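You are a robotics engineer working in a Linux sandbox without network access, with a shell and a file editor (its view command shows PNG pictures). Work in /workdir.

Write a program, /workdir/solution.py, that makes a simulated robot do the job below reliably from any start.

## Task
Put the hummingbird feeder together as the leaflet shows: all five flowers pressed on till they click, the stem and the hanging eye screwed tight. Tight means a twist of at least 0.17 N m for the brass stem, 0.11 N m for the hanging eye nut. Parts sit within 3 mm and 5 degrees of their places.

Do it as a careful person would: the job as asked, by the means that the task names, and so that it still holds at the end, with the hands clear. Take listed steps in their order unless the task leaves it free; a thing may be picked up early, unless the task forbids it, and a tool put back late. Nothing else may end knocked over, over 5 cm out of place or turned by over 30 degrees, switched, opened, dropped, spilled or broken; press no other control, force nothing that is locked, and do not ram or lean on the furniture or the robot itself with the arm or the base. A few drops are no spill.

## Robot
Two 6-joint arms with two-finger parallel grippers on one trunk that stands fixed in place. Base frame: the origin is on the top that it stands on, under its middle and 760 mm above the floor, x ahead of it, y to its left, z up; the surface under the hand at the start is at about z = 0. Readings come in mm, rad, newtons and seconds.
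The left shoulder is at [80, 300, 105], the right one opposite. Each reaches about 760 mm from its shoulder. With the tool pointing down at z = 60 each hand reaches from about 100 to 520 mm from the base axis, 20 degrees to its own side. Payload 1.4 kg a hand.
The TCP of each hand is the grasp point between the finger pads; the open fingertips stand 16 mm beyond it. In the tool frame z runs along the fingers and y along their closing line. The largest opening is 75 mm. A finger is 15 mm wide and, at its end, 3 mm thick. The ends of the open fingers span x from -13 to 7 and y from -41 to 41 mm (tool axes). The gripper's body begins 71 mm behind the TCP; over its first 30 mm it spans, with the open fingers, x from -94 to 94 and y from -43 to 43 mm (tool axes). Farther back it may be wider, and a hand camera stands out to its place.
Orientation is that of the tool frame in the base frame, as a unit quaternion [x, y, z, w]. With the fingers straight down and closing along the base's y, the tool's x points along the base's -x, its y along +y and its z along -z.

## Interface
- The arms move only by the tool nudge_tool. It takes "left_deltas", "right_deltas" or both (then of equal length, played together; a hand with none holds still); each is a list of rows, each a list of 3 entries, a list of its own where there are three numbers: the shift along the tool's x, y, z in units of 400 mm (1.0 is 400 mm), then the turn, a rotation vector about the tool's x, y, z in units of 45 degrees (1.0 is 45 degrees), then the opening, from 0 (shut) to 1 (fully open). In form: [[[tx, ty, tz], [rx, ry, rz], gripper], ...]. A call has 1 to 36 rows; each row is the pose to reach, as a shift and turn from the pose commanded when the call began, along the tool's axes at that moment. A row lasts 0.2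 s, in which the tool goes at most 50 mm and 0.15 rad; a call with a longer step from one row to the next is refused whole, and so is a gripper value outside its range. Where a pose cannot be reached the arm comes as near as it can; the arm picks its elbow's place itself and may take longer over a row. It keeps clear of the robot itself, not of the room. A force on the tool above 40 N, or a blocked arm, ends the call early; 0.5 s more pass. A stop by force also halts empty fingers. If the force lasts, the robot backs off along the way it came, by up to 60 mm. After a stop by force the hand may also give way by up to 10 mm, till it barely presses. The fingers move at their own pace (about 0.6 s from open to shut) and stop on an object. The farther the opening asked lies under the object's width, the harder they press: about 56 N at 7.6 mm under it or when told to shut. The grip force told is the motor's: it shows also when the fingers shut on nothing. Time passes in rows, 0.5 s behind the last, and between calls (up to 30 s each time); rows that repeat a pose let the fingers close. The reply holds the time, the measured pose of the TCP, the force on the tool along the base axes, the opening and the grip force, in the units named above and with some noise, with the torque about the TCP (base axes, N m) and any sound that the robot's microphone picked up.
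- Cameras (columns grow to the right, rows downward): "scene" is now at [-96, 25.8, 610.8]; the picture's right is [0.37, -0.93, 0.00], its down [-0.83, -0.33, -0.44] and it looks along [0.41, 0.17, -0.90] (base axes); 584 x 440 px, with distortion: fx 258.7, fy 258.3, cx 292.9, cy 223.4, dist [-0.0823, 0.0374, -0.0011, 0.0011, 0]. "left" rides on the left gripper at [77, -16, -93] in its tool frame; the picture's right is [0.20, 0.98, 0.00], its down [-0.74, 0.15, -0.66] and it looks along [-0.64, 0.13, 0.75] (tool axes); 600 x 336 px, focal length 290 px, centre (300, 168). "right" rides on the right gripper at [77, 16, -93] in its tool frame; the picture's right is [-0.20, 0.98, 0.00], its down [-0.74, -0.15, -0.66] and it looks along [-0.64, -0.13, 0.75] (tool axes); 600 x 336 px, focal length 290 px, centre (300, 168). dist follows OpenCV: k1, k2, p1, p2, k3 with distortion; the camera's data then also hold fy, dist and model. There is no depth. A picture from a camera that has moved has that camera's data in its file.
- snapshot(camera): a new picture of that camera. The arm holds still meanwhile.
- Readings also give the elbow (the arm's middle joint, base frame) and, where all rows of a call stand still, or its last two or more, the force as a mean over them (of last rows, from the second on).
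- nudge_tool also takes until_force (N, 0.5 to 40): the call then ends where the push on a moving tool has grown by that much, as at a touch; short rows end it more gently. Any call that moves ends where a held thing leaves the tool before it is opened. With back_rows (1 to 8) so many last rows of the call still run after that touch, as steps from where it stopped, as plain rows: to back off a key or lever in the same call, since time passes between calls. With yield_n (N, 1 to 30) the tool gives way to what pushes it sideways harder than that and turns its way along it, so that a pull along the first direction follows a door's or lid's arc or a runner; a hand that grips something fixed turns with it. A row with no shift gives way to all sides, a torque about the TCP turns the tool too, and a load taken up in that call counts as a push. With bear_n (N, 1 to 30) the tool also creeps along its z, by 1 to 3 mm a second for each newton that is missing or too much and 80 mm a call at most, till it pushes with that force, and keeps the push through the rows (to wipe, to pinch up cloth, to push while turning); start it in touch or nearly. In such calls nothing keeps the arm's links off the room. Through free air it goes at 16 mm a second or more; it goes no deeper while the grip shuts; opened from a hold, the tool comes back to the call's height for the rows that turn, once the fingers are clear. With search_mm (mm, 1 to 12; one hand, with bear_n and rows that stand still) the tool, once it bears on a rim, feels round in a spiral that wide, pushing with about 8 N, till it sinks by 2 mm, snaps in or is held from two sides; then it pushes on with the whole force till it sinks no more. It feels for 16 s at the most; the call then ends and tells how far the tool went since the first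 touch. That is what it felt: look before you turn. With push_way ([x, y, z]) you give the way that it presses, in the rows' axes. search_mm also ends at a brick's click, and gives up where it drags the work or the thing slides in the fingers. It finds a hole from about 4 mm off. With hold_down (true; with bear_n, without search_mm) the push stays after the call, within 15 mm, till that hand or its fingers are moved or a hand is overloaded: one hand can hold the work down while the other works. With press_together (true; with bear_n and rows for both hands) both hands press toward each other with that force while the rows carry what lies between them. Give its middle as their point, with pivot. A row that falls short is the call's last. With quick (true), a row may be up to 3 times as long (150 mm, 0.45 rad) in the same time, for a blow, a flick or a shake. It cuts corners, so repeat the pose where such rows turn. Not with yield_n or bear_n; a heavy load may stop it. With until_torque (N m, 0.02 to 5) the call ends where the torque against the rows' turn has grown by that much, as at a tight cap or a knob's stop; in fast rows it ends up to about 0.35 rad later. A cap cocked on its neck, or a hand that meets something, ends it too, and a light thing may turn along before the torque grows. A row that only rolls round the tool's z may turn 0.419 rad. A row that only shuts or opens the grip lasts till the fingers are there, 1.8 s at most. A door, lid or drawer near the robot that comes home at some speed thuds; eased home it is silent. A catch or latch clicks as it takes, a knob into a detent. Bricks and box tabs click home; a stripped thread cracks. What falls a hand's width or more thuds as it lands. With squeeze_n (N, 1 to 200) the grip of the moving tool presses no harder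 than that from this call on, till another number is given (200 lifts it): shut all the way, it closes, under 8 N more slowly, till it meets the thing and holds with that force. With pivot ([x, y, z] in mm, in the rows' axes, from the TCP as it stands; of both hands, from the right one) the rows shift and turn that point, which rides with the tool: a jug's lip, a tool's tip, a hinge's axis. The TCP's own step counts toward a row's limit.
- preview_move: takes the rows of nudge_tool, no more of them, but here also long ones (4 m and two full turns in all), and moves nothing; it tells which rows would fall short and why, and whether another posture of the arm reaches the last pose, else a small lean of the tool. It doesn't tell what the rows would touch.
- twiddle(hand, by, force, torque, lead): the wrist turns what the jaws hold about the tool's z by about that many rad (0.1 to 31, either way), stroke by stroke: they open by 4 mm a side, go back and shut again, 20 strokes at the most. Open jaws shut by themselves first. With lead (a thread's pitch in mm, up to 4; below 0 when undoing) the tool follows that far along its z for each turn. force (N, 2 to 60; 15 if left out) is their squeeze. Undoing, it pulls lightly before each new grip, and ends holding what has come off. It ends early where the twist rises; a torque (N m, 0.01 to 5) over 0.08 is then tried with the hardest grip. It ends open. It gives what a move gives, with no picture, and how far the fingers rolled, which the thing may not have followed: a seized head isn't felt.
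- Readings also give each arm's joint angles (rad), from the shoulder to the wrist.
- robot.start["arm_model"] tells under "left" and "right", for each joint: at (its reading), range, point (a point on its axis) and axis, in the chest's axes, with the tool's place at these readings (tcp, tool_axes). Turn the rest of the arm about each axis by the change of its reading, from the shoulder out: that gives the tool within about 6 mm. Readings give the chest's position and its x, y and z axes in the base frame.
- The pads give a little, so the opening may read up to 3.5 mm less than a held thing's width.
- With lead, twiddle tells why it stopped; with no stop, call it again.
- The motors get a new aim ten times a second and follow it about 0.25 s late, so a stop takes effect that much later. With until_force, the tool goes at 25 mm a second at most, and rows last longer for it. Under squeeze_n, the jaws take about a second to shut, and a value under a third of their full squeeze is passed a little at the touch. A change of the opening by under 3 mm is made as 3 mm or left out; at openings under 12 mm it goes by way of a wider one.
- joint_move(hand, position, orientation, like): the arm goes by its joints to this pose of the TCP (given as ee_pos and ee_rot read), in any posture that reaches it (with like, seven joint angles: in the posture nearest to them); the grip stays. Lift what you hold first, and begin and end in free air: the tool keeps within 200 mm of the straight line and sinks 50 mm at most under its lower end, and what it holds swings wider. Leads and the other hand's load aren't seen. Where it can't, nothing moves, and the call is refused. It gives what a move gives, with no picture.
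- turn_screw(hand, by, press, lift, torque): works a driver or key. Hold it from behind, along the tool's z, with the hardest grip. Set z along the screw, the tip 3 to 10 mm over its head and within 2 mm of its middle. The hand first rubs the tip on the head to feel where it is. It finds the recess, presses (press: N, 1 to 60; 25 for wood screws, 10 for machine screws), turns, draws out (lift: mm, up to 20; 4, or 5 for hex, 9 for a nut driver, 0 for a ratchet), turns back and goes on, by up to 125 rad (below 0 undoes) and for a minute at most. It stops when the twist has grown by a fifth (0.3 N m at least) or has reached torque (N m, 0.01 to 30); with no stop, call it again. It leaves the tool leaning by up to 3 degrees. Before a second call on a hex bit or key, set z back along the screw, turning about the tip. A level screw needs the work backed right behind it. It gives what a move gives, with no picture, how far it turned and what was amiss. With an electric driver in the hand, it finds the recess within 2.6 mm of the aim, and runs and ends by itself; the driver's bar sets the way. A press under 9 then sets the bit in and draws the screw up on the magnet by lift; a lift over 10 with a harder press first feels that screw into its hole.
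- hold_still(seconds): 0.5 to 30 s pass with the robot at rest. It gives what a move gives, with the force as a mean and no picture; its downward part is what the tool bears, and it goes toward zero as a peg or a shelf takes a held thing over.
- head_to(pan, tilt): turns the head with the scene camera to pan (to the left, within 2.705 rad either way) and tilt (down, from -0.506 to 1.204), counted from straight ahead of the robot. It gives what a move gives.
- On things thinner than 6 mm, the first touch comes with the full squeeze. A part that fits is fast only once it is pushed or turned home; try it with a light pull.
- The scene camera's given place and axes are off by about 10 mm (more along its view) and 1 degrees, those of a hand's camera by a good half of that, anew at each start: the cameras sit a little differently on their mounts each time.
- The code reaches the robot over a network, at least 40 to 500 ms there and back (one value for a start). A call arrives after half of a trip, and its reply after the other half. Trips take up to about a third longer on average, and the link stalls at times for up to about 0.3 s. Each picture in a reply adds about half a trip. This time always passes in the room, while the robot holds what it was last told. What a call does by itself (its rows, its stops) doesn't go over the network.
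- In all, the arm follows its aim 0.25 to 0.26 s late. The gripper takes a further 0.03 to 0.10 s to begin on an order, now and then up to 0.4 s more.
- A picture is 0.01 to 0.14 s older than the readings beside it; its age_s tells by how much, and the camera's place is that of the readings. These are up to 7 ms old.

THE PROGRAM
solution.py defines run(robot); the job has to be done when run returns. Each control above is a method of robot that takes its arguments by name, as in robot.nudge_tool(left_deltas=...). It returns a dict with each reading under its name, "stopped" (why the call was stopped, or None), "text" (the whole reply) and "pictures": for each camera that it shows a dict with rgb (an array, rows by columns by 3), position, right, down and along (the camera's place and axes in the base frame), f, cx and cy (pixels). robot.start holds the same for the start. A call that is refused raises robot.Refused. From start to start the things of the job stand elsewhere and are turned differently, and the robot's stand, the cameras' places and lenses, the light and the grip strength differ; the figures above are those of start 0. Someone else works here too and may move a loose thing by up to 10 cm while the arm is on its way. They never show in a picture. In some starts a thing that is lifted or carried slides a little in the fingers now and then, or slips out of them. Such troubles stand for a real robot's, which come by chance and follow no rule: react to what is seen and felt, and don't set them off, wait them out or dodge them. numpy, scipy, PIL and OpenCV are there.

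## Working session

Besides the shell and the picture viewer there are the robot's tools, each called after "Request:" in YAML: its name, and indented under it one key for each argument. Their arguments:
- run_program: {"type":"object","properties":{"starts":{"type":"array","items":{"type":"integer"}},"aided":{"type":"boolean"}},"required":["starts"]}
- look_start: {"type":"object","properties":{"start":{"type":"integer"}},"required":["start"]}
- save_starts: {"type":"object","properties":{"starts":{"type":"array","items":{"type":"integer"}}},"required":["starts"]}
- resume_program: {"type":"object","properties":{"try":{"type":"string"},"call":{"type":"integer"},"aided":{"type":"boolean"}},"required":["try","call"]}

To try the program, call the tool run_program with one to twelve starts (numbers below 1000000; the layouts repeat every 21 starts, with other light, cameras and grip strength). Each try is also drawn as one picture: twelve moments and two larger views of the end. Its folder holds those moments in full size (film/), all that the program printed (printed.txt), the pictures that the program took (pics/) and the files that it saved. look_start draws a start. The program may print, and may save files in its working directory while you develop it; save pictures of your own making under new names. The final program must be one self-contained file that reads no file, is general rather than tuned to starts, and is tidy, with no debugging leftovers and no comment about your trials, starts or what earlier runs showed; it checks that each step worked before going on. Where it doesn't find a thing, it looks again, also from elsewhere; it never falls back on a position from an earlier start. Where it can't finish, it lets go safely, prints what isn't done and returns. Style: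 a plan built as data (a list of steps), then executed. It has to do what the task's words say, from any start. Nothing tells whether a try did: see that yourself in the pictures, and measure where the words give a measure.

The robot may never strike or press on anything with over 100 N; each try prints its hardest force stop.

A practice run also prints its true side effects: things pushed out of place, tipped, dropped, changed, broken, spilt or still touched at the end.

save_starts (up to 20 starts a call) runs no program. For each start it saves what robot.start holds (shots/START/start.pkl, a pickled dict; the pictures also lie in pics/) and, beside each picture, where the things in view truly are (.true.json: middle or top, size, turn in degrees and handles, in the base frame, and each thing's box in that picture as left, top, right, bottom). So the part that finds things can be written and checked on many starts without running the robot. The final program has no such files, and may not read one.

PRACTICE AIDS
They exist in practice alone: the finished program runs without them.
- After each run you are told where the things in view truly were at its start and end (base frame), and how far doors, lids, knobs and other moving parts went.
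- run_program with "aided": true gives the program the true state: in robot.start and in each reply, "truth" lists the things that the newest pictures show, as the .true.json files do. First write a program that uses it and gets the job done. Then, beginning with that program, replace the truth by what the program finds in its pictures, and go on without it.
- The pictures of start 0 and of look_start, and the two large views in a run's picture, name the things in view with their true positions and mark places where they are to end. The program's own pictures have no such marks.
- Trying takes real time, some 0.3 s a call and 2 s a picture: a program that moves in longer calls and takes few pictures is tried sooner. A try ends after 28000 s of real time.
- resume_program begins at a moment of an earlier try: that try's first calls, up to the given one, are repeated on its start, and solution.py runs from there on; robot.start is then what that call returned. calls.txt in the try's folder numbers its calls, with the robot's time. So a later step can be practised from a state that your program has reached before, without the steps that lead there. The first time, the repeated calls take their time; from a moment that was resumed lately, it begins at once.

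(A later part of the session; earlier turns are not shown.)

```bash
cd /workdir; cat src/f_find.py src/g_motion.py
```

```text
# ---------------------------------------------------------------- finding the parts

@dataclass
class Kind:
    """A part: the colour, height and radius of its bulk, the leans it can rest at, and how it is held."""
    count: int
    colour: str
    core: float
    radius: float
    leans: tuple
    grip: float
    width: float
    squeeze: float


KINDS = {
    "basin": Kind(1, "red", core=14, radius=11.5, leans=(0,), grip=27, width=23.4, squeeze=30),
    "cover": Kind(1, "red", core=8, radius=79, leans=(0,), grip=22, width=28.6, squeeze=30),
    "flower": Kind(5, "yellow", core=10, radius=13, leans=(0, 66, 180), grip=15.3, width=31, squeeze=30),
    "stem": Kind(1, "yellow", core=8, radius=11, leans=(0, 92), grip=57.5, width=21, squeeze=200),
    "cup": Kind(1, "red", core=14, radius=20, leans=(0, 90, 180), grip=19, width=44.8, squeeze=15),
    "nut": Kind(1, "yellow", core=7, radius=11, leans=(0, 90), grip=9, width=22.8, squeeze=30),
}
ZONE = np.stack(np.meshgrid(np.arange(70, 500, 2.0), np.arange(-260, 560, 2.0), [0.0], indexing="ij"), -1)[:, :, 0]
PLAIN = 0.5


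@dataclass(eq=False)
class Thing:
    kind: str
    pose: np.ndarray
    fast: bool = False

    def points(self):
        return carry(self.pose, cloud(self.kind))

    def grip(self):
        return carry(self.pose, KINDS[self.kind].grip * UP)

    def core(self):
        return carry(self.pose, KINDS[self.kind].core * UP)


def lying(t):
    return 20 < lean_of(t) < 160


def faces(piece):
    return np.unique(ConvexHull(piece).equations.round(4), axis=0)


def outside(planes, points):
    """How far points lie outside a convex piece, at least."""
    return (points @ planes[:, :3].T + planes[:, 3]).max(-1)


@lru_cache
def cloud(kind):
    """Points that fill a part."""
    points = [circle(74, 96) + 28 * UP] if kind == "basin" else []
    for piece in SHAPES[kind].pieces():
        steps = [np.linspace(a, b, int((b - a) / 5) + 3) for a, b in zip(piece.min(0), piece.max(0))]
        grid = np.stack(np.meshgrid(*steps), -1).reshape(-1, 3)
        points += [piece, grid[outside(faces(piece), grid) < 0.01]]
    return np.concatenate(points)


def foot(kind, t):
    """The height of a part's lowest point."""
    return carry(t, cloud(kind))[:, 2].min()


@lru_cache
def rests(kind, lean):
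    """The poses in which a part rests on the table with this lean, its core over the origin."""
    period, poses = SHAPES[kind].period, []
    for roll in np.arange(4) * period / 4 if period else [0]:
        t = pose(spin([0, 1, 0], lean) @ spin(UP, roll))
        t = shifted(t, -Thing(kind, t).core() * [1, 1, 0] - foot(kind, t) * UP)
        poses += [pose(spin(UP, turn)) @ t for turn in (range(0, 360, 5) if 0 < lean < 180 else [0])]
    return np.array(poses)


def lumps(views, colour, z):
    """Middles and radii of the places at height z that have the colour from wherever they are seen."""
    cells, hits, misses = ZONE + z * UP, 0, 0
    for view in views:
        camera = view.camera()
        pixels = camera.project(cells)
        seen = view.sees(pixels) & (np.linalg.norm(cells - camera.position, axis=-1) < 480)
        hits = hits + (seen & covered(view.solid[colour], pixels))
        misses = misses + (seen & ~covered(view.solid["red"] | view.solid["yellow"], pixels))
    depth = blur(2 * ndi.distance_transform_edt(ndi.binary_fill_holes((hits >= 2) & (hits > 1.4 * misses))), 0.8)
    peaks = (depth == ndi.maximum_filter(depth, 13)) & (depth > 3)
    return list(zip(cells[peaks], depth[peaks]))


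def facing(views, point, count=4):
    """The nearest views that show a point."""
    showing = [v for v in views if v.sees(v.camera().project(point + circle(12, 6))).all()]
    return sorted(showing, key=lambda v: np.linalg.norm(v.camera().position - point))[:count]


def guesses(views, kind, place):
    """For each way to rest, the pose near a place that best matches the views, with its score."""
    points = cloud(kind)[::max(1, len(cloud(kind)) // 150)]
    for lean in KINDS[kind].leans:
        poses = pose(position=place) @ rests(kind, lean)
        spots = points @ poses[:, :3, :3].transpose(0, 2, 1) + poses[:, None, :3, 3]
        tint = sum(nearest(v.tint[KINDS[kind].colour], v.camera().project(spots)) for v in views)
        t, score = slide(views, SHAPES[kind], poses[tint.sum(1).argmax()], 8 + KINDS[kind].radius / 6)
        yield score, kind, t


def refine(view, kind, t, reach):
    """Fits a part that rests at a known height, within a reach of where it is thought to be."""
    shape = SHAPES[kind]
    t, _ = slide([view], shape, t, reach)
    spread = [5, 5, 0, 0, 0, 20 if shape.period or lying(t) else 0]
    return fit(view, shape, t, spread, KINDS[kind].core * UP)


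def locate(views, kind, t):
    """Fits a part in each view and takes its place from where the lines of sight meet."""
    fits = sorted(((refine(view, kind, t, 4), view) for view in views), key=lambda pair: -pair[0].support)
    best, matrix, vector = fits[0][0], np.zeros((3, 3)), np.zeros(3)
    for found, view in fits:
        core = Thing(kind, found.pose).core()
        sight = core - view.camera().position
        weight = found.support ** 4 / (sight @ sight) * (1.001 * np.eye(3) - np.outer(unit(sight), unit(sight)))
        matrix, vector = matrix + weight, vector + weight @ core
    if not fits[1][0].support:
        return Fit(t)
    t = shifted(best.pose, np.linalg.solve(matrix, vector) - Thing(kind, best.pose).core())
    return Fit(t, (best.support + fits[1][0].support) / 2)


def find(views, wanted, known=(), floors=(2,)):
    """Parts that rest at about one of the floors' heights, at most as many of each kind as wanted."""
    fits = []
    for colour, floor in product(("red", "yellow"), floors):
        for middle, radius in lumps(views, colour, floor + 11):
            near = facing(views, middle)
            kinds = [k for k in wanted if wanted[k] and KINDS[k].colour == colour and 0.3 < radius / KINDS[k].radius < 2]
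            found = [g for k in kinds if len(near) > 1 for g in guesses(near, k, middle - 11 * UP) if g[0] > 0]
            for _, kind, t in sorted(found, key=lambda g: -g[0])[:3]:
                fits.append((kind, locate(near, kind, t), floor))
    things = []
    for kind, found, floor in sorted(fits, key=lambda f: 0.1 * (lean_of(f[1].pose) > 160) - f[1].support):
        thing, height = Thing(kind, found.pose), foot(kind, found.pose)
        apart = all(np.linalg.norm(t.points() - thing.core(), axis=1).min() > 7 for t in [*known, *things])
        if found.support > PLAIN and apart and -8 < height - floor < 16 and sum(t.kind == kind for t in things) < wanted[kind]:
            if abs(height - 2) < 6:
                thing.pose = shifted(thing.pose, (TRAY_FLOOR * (height > 0 and kind != "cover") - height) * UP)
            things.append(thing)
    return things


# ---------------------------------------------------------------- moving among the parts

BODY = np.array([[x, y, z] for x in (-94, 94) for y in (-45, 45) for z in (-71, -180)])
TRAY_RIM, MARGIN, BITE, SLACK = 16.0, 14.0, 6.0, 14.0
SHOULDER = np.eye(6)[1]
LIFTS = (0, 0.05, 0.1, 0.17, 0.26, 0.38, 0.5)
LEVERS = np.array([380, 380, 330, 300, 300, 280])
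CLEAR_PIXEL = np.array([300.0, 90.0])


def holding(point, azimuth, tilt):
    """The tool pose with a point between the pads, near their ends."""
    r = hand_rotation(azimuth, tilt)
    return pose(r, point - (TIP - BITE) * r[:, 2])


def azimuth_of(tool):
    return bearing(tool[:3, 1]) - 90


def paced(corners):
    """Postures along a path through joint space that sets out and arrives slowly."""
    length, marks = np.r_[0, np.cumsum(np.abs(np.diff(corners, axis=0) * LEVERS).max(1) + 1e-6)], [0]
    while marks[-1] < length[-1]:
        marks.append(marks[-1] + min(36, 8 + 0.7 * marks[-1], 4 + 0.4 * (length[-1] - marks[-1])))
    return list(np.stack([np.interp(marks[1:], length, column) for column in np.transpose(corners)], 1))


class Gauge:
    """Tells how much room the hand and its load have at a tool pose."""

    def __init__(self, things, width, load=None):
        pieces = hand_pieces(width) + [BODY] + ([load.points()] if load else [])
        self.hulls, self.corners = [faces(piece) for piece in pieces], np.concatenate(pieces)
        self.points = np.concatenate([np.zeros((0, 3))] + [thing.points() for thing in things])

    def gap(self, tool):
        local = carry(inverse(tool), self.points)
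        local = local[np.linalg.norm(local, axis=1) < 220]
        return min(outside(planes, local).min(initial=100) for planes in self.hulls)

    def room(self, tool, floor):
        return min(self.gap(tool), carry(tool, self.corners)[:, 2].min() - floor)

    def fits(self, tool, gap):
        """Whether the fingers are clear of the table, the body of the tray's rim, and all of the things."""
        tips = carry(tool, self.corners[:8])[:, 2].min()
        return tips > 0 and carry(tool, BODY)[:, 2].min() > TRAY_RIM + 3 and self.gap(tool) > gap


class Bench:
    """The arm among the things it knows of. The held part's pose is in the tool frame."""

    def __init__(self, robot):
        self.arm = Arm(robot)
        self.loose, self.feeder, self.held = [], [], None

    def gauge(self):
        width = KINDS[self.held.kind].width if self.held else max(self.arm.width(), self.arm.opening)
        return Gauge(self.loose + self.feeder, width, self.held)

    def reaches(self, *tools, leeway=0.07):
        return all(q is not None and self.arm.leeway(q) > leeway for q in map(self.arm.joints_for, tools))

    def travel(self, goal, floor=TRAY_RIM, settle=False):
        """Goes to a pose or a posture, lifting the arm at the shoulder as far as the things need it."""
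        start, end = self.arm.aim, goal if goal.ndim == 1 else self.arm.joints_for(goal)
        if end is None:
            raise Trouble("a pose is out of reach")
        gauge = self.gauge()

        def clear(a, b, need):
            return all(gauge.room(self.arm.pose_at(q), floor) > need for q in paced([a, b])[::-1])

        def lifted(q):
            need = min(MARGIN, gauge.room(self.arm.pose_at(q), floor)) - 3
            return [(lift, q - lift * SHOULDER) for lift in LIFTS if clear(q, q - lift * SHOULDER, need)]

        for (_, up), (_, over) in sorted(product(lifted(start), lifted(end)), key=lambda p: p[0][0] + p[1][0]):
            if clear(over, up, MARGIN) and clear(over, over, MARGIN):
                self.arm.follow(paced([start, up, over, end]), settle=settle)
                return
        raise Trouble("there is no free way")

    def rise(self, height):
        """Goes straight up by so much, or as far as the arm can."""
        here = self.arm.pose_at(self.arm.aim)
        for share in (1, 0.8, 0.6, 0.4, 0.2):
            postures = self.arm.track([shifted(here, share * height * UP)], 9)
            if postures:
                self.arm.follow(postures)
                return

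    def look_at(self, point, azimuth, tilt, distance):
        """Takes a picture of a point from the free pose that is nearest to the wanted one."""
        self.arm.opening = FULL_OPENING
        gauge = self.gauge()
        changes = product((0, 25, 50, 80), (0, 20, -20, 45, -45, 75, -75, 110, -110), (0, 10, -10, 20, 32))
        for farther, turn, more in sorted(changes, key=lambda c: 0.6 * c[0] + abs(c[1]) + 2 * abs(c[2])):
            r = hand_rotation(azimuth + turn, tilt + more)
            camera = Camera(pose(r), self.arm.error)
            tool = pose(r, point - camera.position - (distance + farther) * unit(camera.rays(CLEAR_PIXEL)))
            if gauge.room(tool, TRAY_RIM) > MARGIN + 2 and np.linalg.norm(tool[:2, 3]) > 150 and self.reaches(tool):
                self.travel(tool)
                return self.arm.look()
        raise Trouble("there is no free view")

    def grasps(self, thing, tilts):
        """Tool poses at which the open hand fits round a loose part, the handiest first."""
        point, period = thing.grip(), SHAPES[thing.kind].period
        gauge = Gauge([t for t in self.loose + self.feeder if t is not thing], KINDS[thing.kind].width + SLACK)
        if lying(thing.pose):
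            options = [(0, bearing(thing.pose[:3, 2]) + turn) for turn in (0, 180)]
        else:
            options = [(80 * bool(period and turn % period), bearing(thing.pose[:3, 0]) + turn) for turn in range(0, 360, 12)]
        options.sort(key=lambda o: o[0] + abs(wrap(o[1] - self.arm.outward(point))))
        for gap, tilt, (_, azimuth) in product((5, 1.5), tilts, options):
            tool = holding(point, azimuth, tilt)
            above = shifted(tool, self.headroom(thing, tool) * UP)
            if gauge.fits(tool, gap) and gauge.fits(shifted(tool, 15 * UP), gap) and self.reaches(tool, above):
                yield tool

    def headroom(self, thing, tool):
        """How far the hand has to rise for its fingertips to pass over a thing."""
        return thing.points()[:, 2].max() + TIP + 8 - tool[2, 3]

    def close_on(self, thing):
        kind = KINDS[thing.kind]
        if not -4 < self.arm.grip(0, squeeze_n=kind.squeeze) - kind.width < 4:
            raise Trouble(f"the fingers did not get the {thing.kind}")

    def pick(self, thing, tool):
        """Takes a last look at a loose part, grips it with the tool's pose corrected, and lifts it."""
        kind, planned = KINDS[thing.kind], thing.grip()
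        view = self.look_at(thing.points().mean(0), azimuth_of(tool), 10, 170)
        found = refine(view, thing.kind, thing.pose, 14)
        if found.support < PLAIN:
            raise Trouble(f"the {thing.kind} is not where it was")
        thing.pose = found.pose
        tool = shifted(tool, thing.grip() - planned)
        self.arm.opening = kind.width + SLACK
        self.travel(shifted(tool, self.headroom(thing, tool) * UP))
        self.arm.move(shifted(tool, 8 * UP), step=9)
        self.arm.move(tool, step=4)
        if self.arm.where()[2, 3] > tool[2, 3] + 3:
            raise Trouble(f"the fingers do not get down beside the {thing.kind}")
        self.close_on(thing)
        hold = Thing(thing.kind, inverse(self.arm.where()) @ thing.pose)
        square = unit(hold.pose[:3, 2] * [1, 0, 1])
        hold.pose = turned(hold.pose, np.cross(hold.pose[:3, 2], square), np.degrees(1), hold.grip())
        self.held = Thing(thing.kind, shifted(hold.pose, -hold.grip() * [0, 1, 0]))
        self.loose.remove(thing)
        self.rise(32)

    def sight_held(self, view):
        """Measures how the part sits in the fingers."""
        tool, shape = view.tool(), SHAPES[self.held.kind]
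        t, _ = slide([view], shape, tool @ self.held.pose, 7, view.camera().pose[:3, :2].T)
        across = unit(np.cross(tool[:3, 1], t[:3, 2]))
        axes = np.array([across, np.cross(t[:3, 2], across), t[:3, 2]]).T
        found = fit(view, shape, t, [2, 1, 2, 0.3, 1.5, 15 * bool(shape.period)], KINDS[self.held.kind].grip * UP, axes)
        if found.support < 0.35:
            raise Trouble(f"the {self.held.kind} is not seen in the fingers")
        self.held.pose = inverse(tool) @ found.pose

    def carrying(self, place, azimuth, lean=0.0):
        """The tool pose that has the held part upright, or leaning, with its foot at a place."""
        tool = pose(hand_rotation(azimuth, 0))
        tool = righted(tool @ self.held.pose, lean) @ tool
        return shifted(tool, place - (tool @ self.held.pose)[:3, 3])

    def let_go(self, thing):
        """Opens the fingers round a thing and rises clear of it."""
        self.arm.press(0)
        self.arm.grip(KINDS[thing.kind].width + SLACK)
        self.held = None
        self.rise(self.headroom(thing, self.arm.where()))
```

```bash
cd /workdir; cat src/h_job.py
```

```text
# ---------------------------------------------------------------- the job

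# Where the hand looks from: the TCP, the azimuth, the tilt and the lean.
SURVEY = [((230, 320, 150), -60, 20, 10), ((290, 430, 150), -80, -10, 10), ((260, 380, 150), 80, 5, -20),
          ((260, 410, 150), 150, -10, 0), ((290, 370, 150), 90, 20, -20), ((340, 220, 150), 70, -5, -10),
          ((270, 120, 150), 20, -5, -10), ((270, -50, 160), 30, 5, -20), ((190, -100, 160), -70, 20, 0),
          ((230, 30, 150), -60, 10, 0), ((230, 180, 150), -70, 0, 10), ((310, 160, 150), -130, -10, 10),
          ((250, -40, 150), -110, 20, 0), ((250, -60, 150), -140, 5, 10)]
TALLEST_LOOSE = 104.0
WORK_SPOTS = np.array([[190, -25, 0], [185, -50, 0], [180, -75, 0], [175, -100, 0]], float)
COVER_FOOT, COVER_TOP, FLOWER_FOOT = 28.0, 39.5, 40.0
SPIGOTS = circle(SPIGOT_RING, 5)
STUD, ROD_END = lathe((58, 3.7), (69, 3.7)), lathe((145, 2.8), (155.6, 2.8))
HOVER = 6.0
DITHER = ((0, 0), (0, 0), (1.6, 0), (-1.6, 0), (0, 1.6), (0, -1.6), (3, 0), (-3, 0))
UPRIGHT_ENOUGH = {"stem": (0, 7), "nut": (0, 12, 20, 28), "flower": (0, 10, 18), "cup": (0, 15, 25, 32)}


class Job(Bench):
    """Builds the feeder. Its list of things begins with the basin and grows by one with each step."""

    def __init__(self, robot):
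        super().__init__(robot)
        self.calibrated, self.surveys, self.spare = False, 0, []

    # Finding things

    def tour(self, floor):
        """Pictures of the whole table, from other places each time, keeping above the floor's height."""
        shift = 22 * heading(137 * self.surveys) * bool(self.surveys)
        self.surveys += 1
        self.arm.opening, views = FULL_OPENING, []
        gauge = self.gauge()
        for position, *angles in SURVEY:
            q = self.arm.joints_for(pose(hand_rotation(*angles), position + shift))
            raised = [] if q is None else [q - lift * SHOULDER for lift in LIFTS]
            q = next((q for q in raised if gauge.room(self.arm.pose_at(q), floor) > MARGIN), None)
            if q is not None:
                self.travel(q, floor, settle=not self.calibrated)
                views.append(self.arm.look())
        return views

    def survey(self, kind):
        """Finds the feeder and the loose parts anew, till one of this kind is among them."""
        floor, views = max([TALLEST_LOOSE] + [t.points()[:, 2].max() for t in self.feeder]), []
        for _ in range(3):
            views += self.tour(floor)
            self.calibrated = self.calibrated or calibrate(self.arm, views) >= 12
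            if not self.calibrated or self.feeder and not self.find_feeder(views):
                continue
            wanted = {name: k.count - sum(t.kind == name for t in self.feeder) for name, k in KINDS.items()}
            things = find(views, wanted, self.feeder, (2, COVER_TOP)[:1 + (len(self.feeder) > 1)])
            self.loose, floor = [t for t in things if not self.on_spigot(t)], TALLEST_LOOSE
            if kind is None or any(t.kind == kind for t in self.loose):
                return
        raise Trouble(f"the {kind or 'feeder'} is not found")

    def find_feeder(self, views):
        base = self.feeder[:2][-1]
        for found in find(views, {base.kind: 1}, floors=(base.pose[2, 3],)):
            self.shift_feeder(pose(position=(found.pose - base.pose)[:3, 3] * [1, 1, 0]))
            return any(self.sight_feeder(view, COVER_TOP * UP) for view in facing(views, found.core()))
        return False

    def on_spigot(self, thing):
        x, y, z = carry(inverse(self.feeder[0].pose), thing.pose[:3, 3]) if self.feeder else np.zeros(3)
        return abs(np.hypot(x, y) - SPIGOT_RING) < 5 and abs(z - FLOWER_FOOT) < 6 and not lying(thing.pose)

    def shift_feeder(self, motion):
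        for thing in self.feeder:
            thing.pose = motion @ thing.pose

    def feeder_shape(self):
        if len(self.feeder) == 1:
            return SHAPES["basin"]
        stub = {"cover": STUD, "flower": STUD, "cup": ROD_END}.get(self.feeder[-1].kind)
        layers = [] if stub is None else [("yellow", [stub])]
        for colour, things in groupby(self.feeder[:0:-1], lambda t: KINDS[t.kind].colour):
            layers.append((colour, [p for t in things for p in SHAPES[t.kind].pieces(inverse(self.feeder[0].pose) @ t.pose)]))
        return Shape(layers, 72, {"dot": SPIGOTS + (COVER_FOOT + SPIGOT_Z) * UP, "eye": SPIGOTS + (FLOWER_FOOT + EYE_Z) * UP})

    def taken(self):
        """The numbers of the spigots that have a flower."""
        places = [carry(inverse(self.feeder[0].pose), t.pose[:3, 3]) for t in self.feeder if t.kind == "flower"]
        return {round(bearing(place) / 72) % 5 for place in places}

    def sight_feeder(self, view, point):
        """Measures where a point of the feeder is as seen from here. Tells whether the feeder was seen."""
        shape, before = self.feeder_shape(), self.feeder[0].pose
        screens = SHAPES[self.held.kind].pieces(view.tool() @ self.held.pose) if self.held else []
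        t, _ = slide([view], shape, shifted(before, -before[2, 3] * UP), 14, screens=screens)
        spread = [3, 3, 3, 0.15, 0.15, 5] if shape.period else [3, 3, 0, 0, 0, 0]
        found = fit(view, shape, t, spread, point, screens=screens)
        if found.support < 0.4:
            return False
        upright = righted(found.pose) @ found.pose
        upright = shifted(upright, carry(found.pose, point) - carry(upright, point))
        taken = self.taken()
        turn = max(range(5), key=lambda k: sum(((i + k) % 5 in taken) == (sort == "eye") for sort, i in found.marks))
        self.shift_feeder(upright @ pose(spin(UP, -72 * turn)) @ inverse(before))
        return True

    def inspect(self):
        """Looks whether the newest part of the feeder is in its place."""
        thing = self.feeder[-1]
        middle = thing.points().mean(0)
        for turn in (0, 50, -50):
            view = self.look_at(middle, self.arm.outward(middle) + turn, 12, 180)
            if self.sight_feeder(view, carry(inverse(self.feeder[0].pose), middle)):
                found = fit(view, SHAPES[thing.kind], thing.pose, [1, 1, 0, 0, 0, 20 * bool(SHAPES[thing.kind].period)])
                if found.support > 0.4 and np.linalg.norm((found.pose - thing.pose)[:3, 3]) < 3:
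                    return
        raise Trouble(f"the {thing.kind} is not seen in its place")

    # Fetching and putting down

    def places(self, lean, spots, turns):
        """Tool poses that bring the held part down at a free spot with this lean."""
        gauge = Gauge(self.loose + self.feeder, KINDS[self.held.kind].width + SLACK, self.held)
        for turn, spot in product(turns, spots):
            tool = self.carrying(spot, self.arm.outward(spot) + turn, lean)
            tool = shifted(tool, (spot[2] - foot(self.held.kind, tool @ self.held.pose)) * UP)
            if gauge.fits(tool, 8) and self.reaches(tool, shifted(tool, 30 * UP)):
                yield tool

    def put_down(self, lean, spots, turns=(0, 30, -30, 60, -60, 85, -85, 105, -105)):
        """Sets the held part down at the first spot that will do, and gives it as it should then rest."""
        tool = next(self.places(lean, spots, turns), None)
        if tool is None:
            raise Trouble(f"there is no place to put the {self.held.kind}")
        self.travel(shifted(tool, 30 * UP))
        self.arm.move(shifted(tool, 6 * UP), step=6)
        self.arm.move(tool, step=2)
        t = tool @ self.held.pose
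        thing = Thing(self.held.kind, t if lean > 45 else righted(t) @ t)
        thing.pose = shifted(thing.pose, (foot(thing.kind, t) - foot(thing.kind, thing.pose)) * UP)
        self.let_go(thing)
        return thing

    def upending(self, thing):
        """A grasp of a lying part and the least lean at which it can then be put down, or None."""
        grasps = list(self.grasps(thing, (0, 12, -12, 20, -20, 26, -26, 31, -31, 35, -35)))
        self.loose.remove(thing)
        try:
            for lean, tool in product(UPRIGHT_ENOUGH[thing.kind], grasps):
                self.held = Thing(thing.kind, inverse(tool) @ thing.pose)
                if next(self.places(lean + 2, self.spare, range(-105, 106, 15)), None) is not None:
                    return tool, lean
            return None
        finally:
            self.loose, self.held = self.loose + [thing], None

    def stand_up(self, thing):
        """Stands a lying part on the table, or first lays it across the arm where that can be done."""
        tool, lean = self.upending(thing) or (next(self.grasps(thing, (0, 12, 24)), None), lean_of(thing.pose))
        if tool is None:
            raise Trouble(f"the {thing.kind} lies where the hand cannot take it")
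        self.pick(thing, tool)
        self.sight_held(self.arm.look())
        turns = (90, -90, 70, -70) if lean > 45 else sorted(range(-105, 106, 15), key=abs)
        lean = next((a for a in lean + np.arange(7) if next(self.places(a, self.spare, turns), None) is not None), lean)
        self.loose.append(self.put_down(lean, self.spare, turns))

    def fetch(self, kind, tilts):
        """Takes a part of this kind upright into the hand."""
        for _ in range(4):
            things = sorted((t for t in self.loose if t.kind == kind), key=lambda t: round(lean_of(t.pose) / 20))
            if not things:
                raise Trouble(f"no {kind} is in sight")
            for thing in things:
                tool = next(self.grasps(thing, tilts), None) if lean_of(thing.pose) < 20 else None
                if tool is not None:
                    self.pick(thing, tool)
                    if kind == "cover":
                        self.spare = thing.pose[:3, 3] * [1, 1, 0] + np.r_[[[0, 0, 0]], circle(55, 6)]
                    return
            self.stand_up(things[-1])
        raise Trouble(f"the {kind} does not stay upright")

    # Setting parts on

    def seat(self, step, height):
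        """The point of the feeder, in its own frame, where the step's part goes."""
        if step.kind != "flower":
            return height * UP
        return SPIGOTS[min(set(range(5)) - self.taken())] + height * UP

    def over(self, step, height, azimuth):
        return self.carrying(carry(self.feeder[0].pose, self.seat(step, height)), azimuth)

    def sight_both(self, step):
        view = self.arm.look()
        self.sight_held(view)
        if not self.sight_feeder(view, self.seat(step, step.entry)):
            raise Trouble("the feeder is not where it was")

    def align(self, step, azimuth):
        """Brings the held part just over its seat, measuring both in the same pictures."""
        for _ in range(4):
            self.sight_both(step)
            goal = self.over(step, step.entry + HOVER, azimuth)
            if np.linalg.norm((goal - self.arm.where())[:3, 3]) < 3:
                return
            self.arm.move(shifted(goal, max(self.arm.where()[2, 3] - goal[2, 3], 0) * UP), goal, step=8, settle=True)

    def align_cover(self, step, azimuth):
        """The cover hides the basin, so the two are measured side by side."""
        goal = self.over(step, step.entry + 2 * HOVER, azimuth)
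        sides = [shifted(goal, 115 * heading(azimuth + turn)) for turn in (90, -90)]
        self.travel(next((side for side in sides if self.reaches(side)), goal), settle=True)
        self.sight_both(step)
        self.arm.move(self.over(step, step.entry + 2 * HOVER, azimuth), step=20)
        self.arm.move(self.over(step, step.entry + HOVER, azimuth), step=4, settle=True)
        self.sight_held(self.arm.look())

    def height(self):
        """The height of the held part's foot on the feeder."""
        return (self.arm.where() @ self.held.pose)[2, 3] - self.feeder[0].pose[2, 3]

    def lower(self, step, azimuth, offset):
        """Lowers the held part gently and tells whether it went on, down to where it should rest."""
        start = self.arm.home_in(shifted(self.over(step, step.entry + 2, azimuth), offset))
        depth = step.entry - step.rest
        self.arm.move(shifted(start, -(2 + min(depth, 6)) * UP), step=1.5)
        self.arm.press(3)
        if self.height() > step.entry - 2.2:
            return False
        self.arm.move(shifted(start, -(2 + depth) * UP), step=3, push=3)
        return self.height() < step.rest + 2.5

    def set_on(self, step):
        """Fetches the step's part and leaves it, still held, loosely on its seat."""
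        axis = self.feeder[0].pose[:3, 3]
        outward = self.arm.outward(axis)
        top = max(step.entry + HOVER, max(t.points()[:, 2].max() for t in self.feeder) - axis[2] + HOVER)
        point = axis + (top + KINDS[step.kind].grip + 5) * UP
        self.fetch(step.kind, [t for t in (12, 18, 25, 30) if self.reaches(holding(point, outward + 30, t))] or [30])
        turns = (50, 40, 30, 15) if step.pitch else ()
        azimuth = outward + next((a for a in turns if self.reaches(self.over(step, top + 3, outward + a))), 0)
        if step.kind != "cover":
            self.travel(self.over(step, top, azimuth), settle=True)
        for offset in DITHER:
            (self.align_cover if step.kind == "cover" else self.align)(step, azimuth)
            if self.lower(step, azimuth, spin(UP, azimuth) @ [*offset, 0]):
                break
            self.arm.move(self.over(step, step.entry + HOVER, azimuth), step=4)
            self.arm.follow([self.arm.aim], settle=True)
        else:
            raise Trouble(f"the {step.kind} does not go on")
        yaw = pose(spin(UP, bearing((self.arm.where() @ self.held.pose)[:3, 0])))
        if step.kind == "cover":
            self.feeder[0].pose = shifted(yaw, self.feeder[0].pose[:3, 3])
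        self.feeder.append(Thing(step.kind, shifted(yaw, carry(self.feeder[0].pose, self.seat(step, step.seat)))))
        self.held = None

    def take_hold(self, thing, azimuth, tilt):
        """Comes down on a part of the feeder and grips it."""
        self.look_for_feeder(thing)
        tool = holding(thing.grip(), azimuth, tilt)
        self.arm.opening = KINDS[thing.kind].width + SLACK
        above = next((a for a in (shifted(tool, s * self.headroom(thing, tool) * UP) for s in (1, 0.7, 0.4)) if self.reaches(a)), tool)
        self.travel(above)
        self.arm.move(tool, step=5)
        self.close_on(thing)

    def look_for_feeder(self, thing):
        view = self.look_at(thing.core(), self.arm.outward(thing.core()), 12, 180)
        if not self.sight_feeder(view, carry(inverse(self.feeder[0].pose), thing.core())):
            raise Trouble("the feeder is not where it was")

    # The ways to make a part fast

    def stand_basin(self, step):
        """Brings the basin to where the arm has room to work on the feeder's top."""
        self.fetch("basin", (25, 30, 20))
        spots = sorted(WORK_SPOTS, key=lambda s: any(np.linalg.norm((t.core() - s)[:2]) < 145 for t in self.loose))
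        basin = self.put_down(0, spots)
        self.feeder.append(basin)

    def rest(self, thing, step):
        """Parts that only lie on their seats need nothing more."""

    def clip(self, thing, step):
        """Presses harder and harder till the part clicks."""
        heard = self.arm.clicks
        for newtons in range(8, 34, 4):
            self.arm.press(newtons)
            if self.arm.clicks > heard:
                return
        raise Trouble(f"the {thing.kind} does not click")

    def screw(self, thing, step):
        """Turns a part down stroke by stroke till the twist rises, then tightens it."""
        axis, total, limit = thing.grip(), 0.0, 0.12
        tilt = round(lean_of(self.arm.where() @ pose(spin([1, 0, 0], 180))))
        outward = self.arm.outward(axis)
        ends = [next(outward + sense * a for a in range(120, -1, -5) if not a or self.reaches(holding(axis + 3 * UP, outward + sense * a, tilt), leeway=0.1)) for sense in (1, -1)]
        needed = 360 * (step.rest - step.seat) / step.pitch
        while total < 1.6 * needed:
            tool = self.arm.pose_at(self.arm.aim)
            sweep = (azimuth_of(tool) - ends[1] + 20) % 360 - 20
            self.arm.press(5 if total < 300 else 10)
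            stopped = self.arm.move(*self.arc(tool, sweep, axis), push=self.arm.push, until_torque=limit)
            total += (azimuth_of(tool) - azimuth_of(self.arm.where()) + 20) % 360 - 20
            self.regrip(thing, holding(axis, ends[0], tilt))
            if stopped:
                if self.tighten(thing, step):
                    return
                limit += 0.04
        raise Trouble(f"the {thing.kind} does not get tight")

    def arc(self, tool, sweep, axis):
        return [turned(tool, UP, -a, axis) for a in np.linspace(0, sweep, int(abs(sweep) / 20) + 2)[1:]]

    def regrip(self, thing, tool):
        """Opens, turns back about the part and grips it again."""
        self.arm.press(0)
        self.arm.grip(KINDS[thing.kind].width + SLACK)
        back = (azimuth_of(tool) - azimuth_of(self.arm.where()) + 20) % 360 - 20
        self.arm.move(*self.arc(tool, back, thing.grip())[::-1], tool)
        self.close_on(thing)

    def tighten(self, thing, step):
        """Turns on by small steps with the hardest grip, holding the feeder down, till the twist is there."""
        self.arm.grip(0, squeeze_n=200)
        self.arm.press(14)
        tool = self.arm.pose_at(self.arm.aim)
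        for angle in range(3, 46, 3):
            self.arm.move(turned(tool, UP, -angle, thing.grip()), push=14)
            if self.arm.twist() >= step.twist:
                self.arm.move(turned(tool, UP, 4 - angle, thing.grip()), push=14)
                return True
        return False

    # Running the plan

    def do(self, step, number):
        """Does what is left of a step, which puts the feeder's part of that number on."""
        gripped = len(self.feeder) == number and number > 0
        if len(self.feeder) == number:
            (self.set_on if number else self.stand_basin)(step)
        thing = self.feeder[number]
        if not thing.fast:
            if step.finish is not Job.rest and not gripped:
                self.take_hold(thing, self.arm.outward(thing.grip()), 15)
                gripped = True
            step.finish(self, thing, step)
            thing.fast = True
        if gripped:
            self.let_go(thing)
        self.inspect()

    def free_hand(self):
        """Puts down what the hand still holds, or opens it, and rises."""
        self.arm.press(0)
        if self.held and self.arm.width() > KINDS[self.held.kind].width - 6:
            self.rise(45)
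            self.loose.append(self.put_down(0, self.spare if len(self.spare) else WORK_SPOTS))
        self.held = None
        self.arm.grip(self.arm.width() + SLACK)
        self.rise(50)


@dataclass
class Step:
    """A part and how it is made fast. Heights are those of its foot on the feeder: where it meets
    its seat, where it rests loosely and where it ends. Twists are in N m and allow for the reading's error."""
    text: str
    kind: str
    finish: object
    entry: float = 0.0
    rest: float = 0.0
    seat: float = 0.0
    pitch: float = 0.0
    twist: float = 0.0


PLAN = [
    Step("stand the basin within reach", "basin", Job.rest),
    Step("lay the cover on the basin", "cover", Job.rest, entry=69, rest=COVER_FOOT, seat=COVER_FOOT),
    *[Step(f"press flower {n} on till it clicks", "flower", Job.clip, entry=48.5, rest=41, seat=FLOWER_FOOT)
      for n in range(1, 6)],
    Step("screw the brass stem tight", "stem", Job.screw, entry=69, rest=65, seat=58, pitch=1.25, twist=0.40),
    Step("slide the ant moat cup onto the stem", "cup", Job.rest, entry=156, rest=117.5, seat=117.5),
    Step("screw the hanging eye tight", "nut", Job.screw, entry=156, rest=152, seat=145, pitch=1.0, twist=0.32),
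]
TRIES = 5


def attempt(job, step, number):
    """Tries a step several times, each time after a trouble from a fresh look at the table."""
    for count in range(TRIES):
        try:
            if count or not job.calibrated:
                job.free_hand()
                job.survey(step.kind if len(job.feeder) == number else None)
            job.do(step, number)
            return True
        except (Trouble, job.arm.robot.Refused) as trouble:
            print(f"Trouble while trying to {step.text}: {trouble}")
    return False


def run(robot):
    job = Job(robot)
    for number, step in enumerate(PLAN):
        if not attempt(job, step, number):
            print("Not done: " + "; ".join(later.text for later in PLAN[number:]))
            try:
                job.free_hand()
            except (Trouble, robot.Refused):
                job.arm.grip(FULL_OPENING)
            return
    print("The feeder is put together.")
```

```bash
cd /workdir; ls tools; cat tools/harness.py tools/devrun.py tools/show.py tools/logs.py; cat /tmp/t9.py; cat solution.py
```

```text
__pycache__
ba1.py
ba2.py
ba3.py
ba4.py
ba5.py
dev.py
devrun.py
exp.py
feat.py
fing.py
fing2.py
harness.py
kin.py
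logs.py
mont.py
overview.py
pickviews.py
show.py
tfind.py
"""dev harness: logging robot + loader of the concatenated sources"""
import sys,glob,pickle,types,time,traceback,numpy as np
np.set_printoptions(suppress=True,linewidth=200,precision=2)
def source(upto='z'):
    return ''.join(open(f).read() for f in sorted(glob.glob('/workdir/src/[a-z]_*.py')) if f.split('/')[-1][0]<=upto)
def build():
    m=types.ModuleType('feeder'); sys.modules['feeder']=m
    for f in sorted(glob.glob('/workdir/src/[a-z]_*.py')): exec(compile(open(f).read(),f,'exec'),m.__dict__)
    return m
KEYS=('time:','left_','right_','chest','head pan','left joints allow','right joints allow','truth')
def extra(r): return ' | '.join(l for l in r['text'].split('\n') if l.strip() and not l.startswith(KEYS))[:500]
class Logged:
    def __init__(s,robot): s._r=robot; s.start=robot.start; s.Refused=robot.Refused; s.log=[]; s.n=0; s.last=robot.start
    def __getstate__(s): return {'n':s.n}
    def __getattr__(s,name):
        if name.startswith('_'): raise AttributeError(name)
        def call(**kw):
            s.n+=1
            r=getattr(s._r,name)(**kw); s.last=r
            s.log.append(dict(n=s.n,name=name,kw=kw,r={k:v for k,v in r.items() if k!='pictures'})); return r
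        return call
def dump(name,obj): pickle.dump(obj,open(name,'wb'))
def get(run,name,start='*'): return pickle.load(open(glob.glob(f'/workdir/runs/{run:03d}_start{start}/{name}')[0],'rb'))
"""runs the sources with logging; solution.py in development only imports this"""
import sys; sys.path.insert(0,'/workdir/tools')
from harness import *
F=build(); globals().update({k:v for k,v in F.__dict__.items() if not k.startswith('__')})
class D: views=[]; R=None; job=None; t0=0; stack=[]; out=None
def log(*a):
    print(f'[{D.R.n}]',*a,file=D.out,flush=True)
def tr(v,*names):
    return ' '.join(f"{t['name'].split()[-1]}{[int(a) for a in t['centre']]}t{t['tilt']}y{t['yaw']:.0f}" for n in names for t in (getattr(v,'truth',None) or []) if t['name'].endswith('port' if n=='flower' else n))
def wrapm(cls,name,after=None,before=None):
    f=getattr(cls,name)
    def g(self,*a,**k):
        D.stack.append(name); pre=before(self,*a,**k) if before else None
        try: r=f(self,*a,**k)
        except Trouble as e:
            if not getattr(e,'seen',0): e.seen=1; log('TROUBLE',e,'in','>'.join(D.stack),'|',extra(D.R.last)); print(D.R.n,'>'.join(D.stack))
            raise
        finally: D.stack.pop()
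        if after: after(self,r,pre,*a,**k)
        return r
    setattr(cls,name,g); return g
def onlook(arm,v,pre):
    v.truth=D.R.last.get('truth'); v.n=D.R.n; v.tag='>'.join(D.stack); v.fits=[]; v.error=arm.error.copy(); D.views.append(v)
wrapm(Arm,'look',onlook)
_fit=F.fit
def fit2(view,shape,t,*a,**k):
    r=_fit(view,shape,t,*a,**k)
    if 'survey' not in D.stack or 'sight_feeder' in D.stack:
        name=next((n for n,s in SHAPES.items() if s is shape),'feeder')
        view.fits.append(dict(name=name,shape=shape if name=='feeder' else None,t=t,a=a,k=k,pose=r.pose,support=r.support,why=D.stack[-1]))
        log('  fit',D.stack[-1],name,'s%.2f'%r.support,r.pose[:3,3].round(1),'lean %.1f yaw %.0f'%(lean_of(r.pose),bearing(r.pose[:3,0])),'marks',''.join(s[0]+str(i) for s,i in r.marks),'|',tr(view,'basin' if name=='feeder' else name) if name!='flower' else '')
    return r
F.fit=fit2
def onsend(arm,r,pre,rows,**k):
    e=extra(arm.reply)
    if e and ('heard' in e.lower() or 'sound' in e.lower() or arm.reply['stopped']): log('   text',e[:200])
wrapm(Arm,'send',onsend)
def onhome(arm,r,pre,goal): log('  home miss',(arm.where()-goal)[:3,3],'bias',(r-goal)[:2,3],'calls',D.R.n-pre)
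wrapm(Arm,'home_in',onhome,lambda s,g:D.R.n)
def things(j): return '; '.join(f'{t.kind}{t.pose[:3,3].round().astype(int).tolist()}l{lean_of(t.pose):.0f}' for t in j.loose)
wrapm(Job,'survey',lambda j,r,p,k:log('survey',things(j),'err',j.arm.error))
def onpick(j,r,p,thing,tool): log('picked',thing.kind,'az %.0f'%wrap(azimuth_of(tool)-j.arm.outward(tool[:3,3])),'w',j.arm.width(),'grip',j.held.grip().round(1))
wrapm(Job,'pick',onpick)
wrapm(Job,'sight_held',lambda j,r,p,v:log('  held grip',j.held.grip().round(1),'axis',j.held.pose[:3,2].round(3)))
def onlower(j,r,p,step,az,off):
    log('lower',step.kind,r,'height %.1f (entry %.1f rest %.1f)'%(j.height(),step.entry,step.rest),'off',off[:2],'F',j.arm.reply['left_ft_force'])
    if D.probe:
        v=j.arm.look(); keep=j.held.pose.copy(),[t.pose.copy() for t in j.feeder]
        try:
            j.sight_held(v); j.sight_feeder(v,j.seat(step,step.entry)); d=spin(UP,-az)@((v.tool()@j.held.pose)[:3,3]-carry(j.feeder[0].pose,j.seat(step,step.rest)))
            log('SEATED' if r else 'MISSED',step.kind,d)
        except Trouble: pass
        j.held.pose=keep[0]
        for t,p in zip(j.feeder,keep[1]): t.pose=p
D.probe=True
wrapm(Job,'lower',onlower)
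wrapm(Job,'regrip',lambda j,r,p,th,tool:log('  regrip w',j.arm.width(),'miss',(j.arm.where()-tool)[:3,3].round(1),'before: twist %.2f az %.0f'%p),lambda j,th,tool:(j.arm.twist(),wrap(azimuth_of(j.arm.where())-j.arm.outward(th.grip()))))
_tw=Arm.twist
def tw(arm):
    r=_tw(arm)
    if D.stack and D.stack[-1]=='tighten': log('  twist %.2f'%r,'M',arm.reply['left_moment'][2],'az %.1f'%azimuth_of(arm.where()))
    return r
Arm.twist=tw
wrapm(Job,'tighten',lambda j,r,p,*a:log('tighten',r))
for n in ('travel','look_at','put_down','stand_up','fetch','align','align_cover','set_on','take_hold','inspect','sight_feeder','free_hand','let_go','find_feeder','close_on'): wrapm(Job,n)
wrapm(Job,'upending',lambda j,r,p,t:log('upending',None if r is None else (r[1],r[0][:3,2])))
for n in ('clip','screw'):
    old=getattr(Job,n); new=wrapm(Job,n,lambda j,r,p,th,st:log('fast',th.kind,'push',j.arm.push,'F',j.arm.reply['left_ft_force']))
    for s in PLAN:
        if s.finish is old: s.finish=new
def ondo(j,r,p,step,number):
    log('DONE',step.text,'t',j.arm.reply['time'],'real %.0f'%(time.time()-D.t0),tr(D.views[-1],step.kind,'basin'))
    dump(f'job{number+1}.ck',(j,D.R.n))
wrapm(Job,'do',ondo)
def save_all():
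    for v in D.views:
        for k in ('ratio','tint','channels','mask','solid','hidden'): v.__dict__.pop(k,None)
    dump('views.pkl',D.views); dump('log.pkl',D.R.log)
def run(robot,resume=None):
    D.R=Logged(robot); D.t0=time.time(); D.out=open('dev.txt','w')
    try:
        if resume is None: F.run(D.R)
        else:
            job,D.R.n=get(resume[0],f'job{resume[2]}.ck',resume[1]); job.arm.robot=D.R
            for number,step in list(enumerate(PLAN))[resume[2]:]:
                if not attempt(job,step,number): print('not done',step.text); break
    finally: save_all(); print('real %.0f s'%(time.time()-D.t0))
import sys; sys.path.insert(0,'/workdir/tools')
from harness import *
from logs import *
F=build(); globals().update({k:v for k,v in F.__dict__.items() if not k.startswith('__')})
def zoom(v,items,size=300,pad=8,edges=True,text='',k=None):
    """items: (shape,pose[,screens])"""
    if not hasattr(v,'ratio'): v.develop()
    c=v.camera(); P=[];E=[np.zeros((0,2))]
    for it in items:
        for col,pts,n in outline(v,c,it[0],it[1],*it[2:]):
            p=c.project(pts); P.append(p)
            if len(p): e,g=colour_edges(v,col,p,n,2); E.append(e[g])
    P=np.concatenate(P)
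    if not len(P): P=np.array([[0,0],[599,335.]])
    lo=np.maximum(P.min(0)-pad,0).astype(int); hi=np.minimum(P.max(0)+pad,[599,335]).astype(int)
    k=k or size/(hi-lo+1).max()
    im=cv2.resize(bright(v.rgb,0.6,1.2)[lo[1]:hi[1]+1,lo[0]:hi[0]+1],None,fx=k,fy=k,interpolation=cv2.INTER_CUBIC)
    for pts,col in ((P,(0,255,255)),)+(((np.concatenate(E),(0,0,255)),) if edges else ()):
        for p in pts: cv2.circle(im,tuple(int(a) for a in (p-lo+.5)*k),1,col,-1)
    im=im[::-1,::-1].copy(); cv2.putText(im,text,(3,14),0,.45,(0,0,0),2);cv2.putText(im,text,(3,14),0,.45,(255,255,255),1); return im
def fitshape(f): return f['shape'] or SHAPES[f['name']]
def byn(V,n): return next(v for v in V if v.n==n)
def showfits(v,sel=None,**k):
    v.arm.error=v.error
    return zoom(v,[(fitshape(f),f['pose'],f['k'].get('screens',())) for f in v.fits if sel is None or sel(f)],text=f"{v.n} "+' '.join('%.2f'%f['support'] for f in v.fits),**k)
import pickle,glob,numpy as np,cv2
np.set_printoptions(suppress=True,linewidth=200)
def load(n):
    f=glob.glob(f'/workdir/runs/{n:03d}_*/log.pkl')[0]; return pickle.load(open(f,'rb'))
def snaps(L):
    out=[];last=L[0]['r']
    for e in L:
        if 'left_ee_pos' in e['r']: last=e['r']
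        if e['name']=='snapshot':
            h=e['kw']['camera']; out.append(dict(h=h,tag=e['tag'],pic=e['r']['pictures'][h],truth=e['r'].get('truth'),r=last))
    return out
def bright(im,g=0.65,k=1.15): return np.clip(255*k*(im/255.)**g,0,255).astype(np.uint8)
def grid(ims,cols):
    h=max(i.shape[0] for i in ims); w=max(i.shape[1] for i in ims)
    ims=[cv2.copyMakeBorder(i,0,h-i.shape[0],0,w-i.shape[1],0) for i in ims]
    while len(ims)%cols: ims.append(np.zeros_like(ims[0]))
    return np.vstack([np.hstack(ims[i:i+cols]) for i in range(0,len(ims),cols)])
def save(f,im): cv2.imwrite('/workdir/view/'+f,im[:,:,::-1])
def load(n,start=None):
    f=glob.glob(f'/workdir/runs/{n:03d}_start{"*" if start is None else start}*/log.pkl')[0]; return pickle.load(open(f,'rb'))
def scatter(x,y,s=None,title='',ylim=None,size=(300,220)):
    im=np.full((size[1],size[0],3),255,np.uint8); x=np.array(x,float); y=np.array(y,float); lo,hi=ylim or (y.min(),y.max())
    X=30+(x-x.min())/(np.ptp(x)+1e-9)*(size[0]-40); f=lambda y:size[1]-20-(y-lo)/(hi-lo+1e-9)*(size[1]-40)
    cv2.line(im,(25,int(f(0))),(size[0],int(f(0))),(180,180,180))
    for i in range(len(x)): cv2.circle(im,(int(X[i]),int(f(y[i]))),2 if s is None else int(s[i]),(0,0,200),1)
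    for t,p in ((title,(60,12)),('%.2f'%hi,(0,24)),('%.2f'%lo,(0,size[1]-20)),('%.2f'%x.min(),(20,size[1]-4)),('%.2f'%x.max(),(size[0]-40,size[1]-4))): cv2.putText(im,t,p,0,.4,(0,0,0))
    return im
import sys; sys.path.insert(0,'/workdir/tools')
from show import *
import collections,os
def make(gap,full,power,need):
    def colour_edges(view, colour, pixels, normals, reach):
        t = np.arange(-reach - 3, reach + 3.01, 0.5)
        line = pixels[:, None] + normals[:, None] * t[None, :, None]
        rgb = np.stack([sample(channel, line) for channel in view.channels], -1)
        tint = sample(view.tint[colour], line)
        k=int(gap*2); n=len(t)
        gate=np.clip((tint[:,4+k:n-4+k]-tint[:,4-k:n-4-k])/full,0,1)
        slope = np.linalg.norm(rgb[:, 5:-3] - rgb[:, 3:-5], axis=2)
        i=np.arange(len(pixels)); best=(slope*gate**power).argmax(1); j=np.clip(best,2,slope.shape[1]-3)
        w=slope[i[:,None],j[:,None]+np.arange(-2,3)]**4+1e-9
        at=t[4+j]+0.5*(w@np.arange(-2,3))/w.sum(1)
        return pixels+normals*at[:,None], (np.abs(best-j)<2)&(gate[i,j]*full>need)&(tint[i,j+4+k]>0.3)
    return colour_edges
V=get(29,'views.pkl'); cases=[]
for v in V:
    if v.fits: v.arm.error=v.error; v.develop()
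    for f in v.fits:
        if f['why']!='inspect' and f['support']>0: cases.append((f['name']+' near',v,fitshape(f),f['t'],f['a'],f['k']))
if not os.path.exists('/tmp/far.pkl'):
    far=[]
    for d in sorted(glob.glob('/workdir/runs/02[78]_*'))[::2]:
        arm,W,T=pickle.load(open(d+'/views.pkl','rb'))
        for v in W: v.develop()
        for t in find(W[:14],{k:v.count for k,v in KINDS.items()}):
            for v in facing(W,t.core(),2):
                far.append((t.kind+' far',v,SHAPES[t.kind],slide([v],SHAPES[t.kind],t.pose,5)[0],([5,5,5,0,0,20*bool(SHAPES[t.kind].period or lying(t.pose))],),{}))
        for v in W:
            for k in ('ratio','tint','channels','mask','solid','hidden'): v.__dict__.pop(k,None)
    dump('/tmp/far.pkl',far)
far=pickle.load(open('/tmp/far.pkl','rb'))
for c in far:
    if not hasattr(c[1],'tint'): c[1].develop()
cases+=far
for name,fn in [('old',F.colour_edges)]+[(str(p),make(*p)) for p in ((2,0.35,2,0.12),(1.5,0.3,2,0.1),(2,0.3,1,0.12),(1.5,0.45,2,0.1))]:
    F.colour_edges=fn; res=collections.defaultdict(list)
    for key,v,shape,t,a,k in cases:
        f=fit(v,shape,t,*a,**k); c=v.camera(); R=[]
        for col,pts,n in outline(v,c,shape,f.pose,k.get('screens',())):
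            e,g=fn(v,col,c.project(pts),n,2); R+=list(((e-c.project(pts))*n).sum(1)[g])
        res[key].append((f.support,np.median(np.abs(R))))
    print(name,' '.join(f'{k}:{np.mean(r,0)[0]:.2f}/{np.mean(r,0)[1]:.2f}' for k,r in sorted(res.items())))
import sys; sys.path.insert(0,'/workdir/tools')
from devrun import run
```

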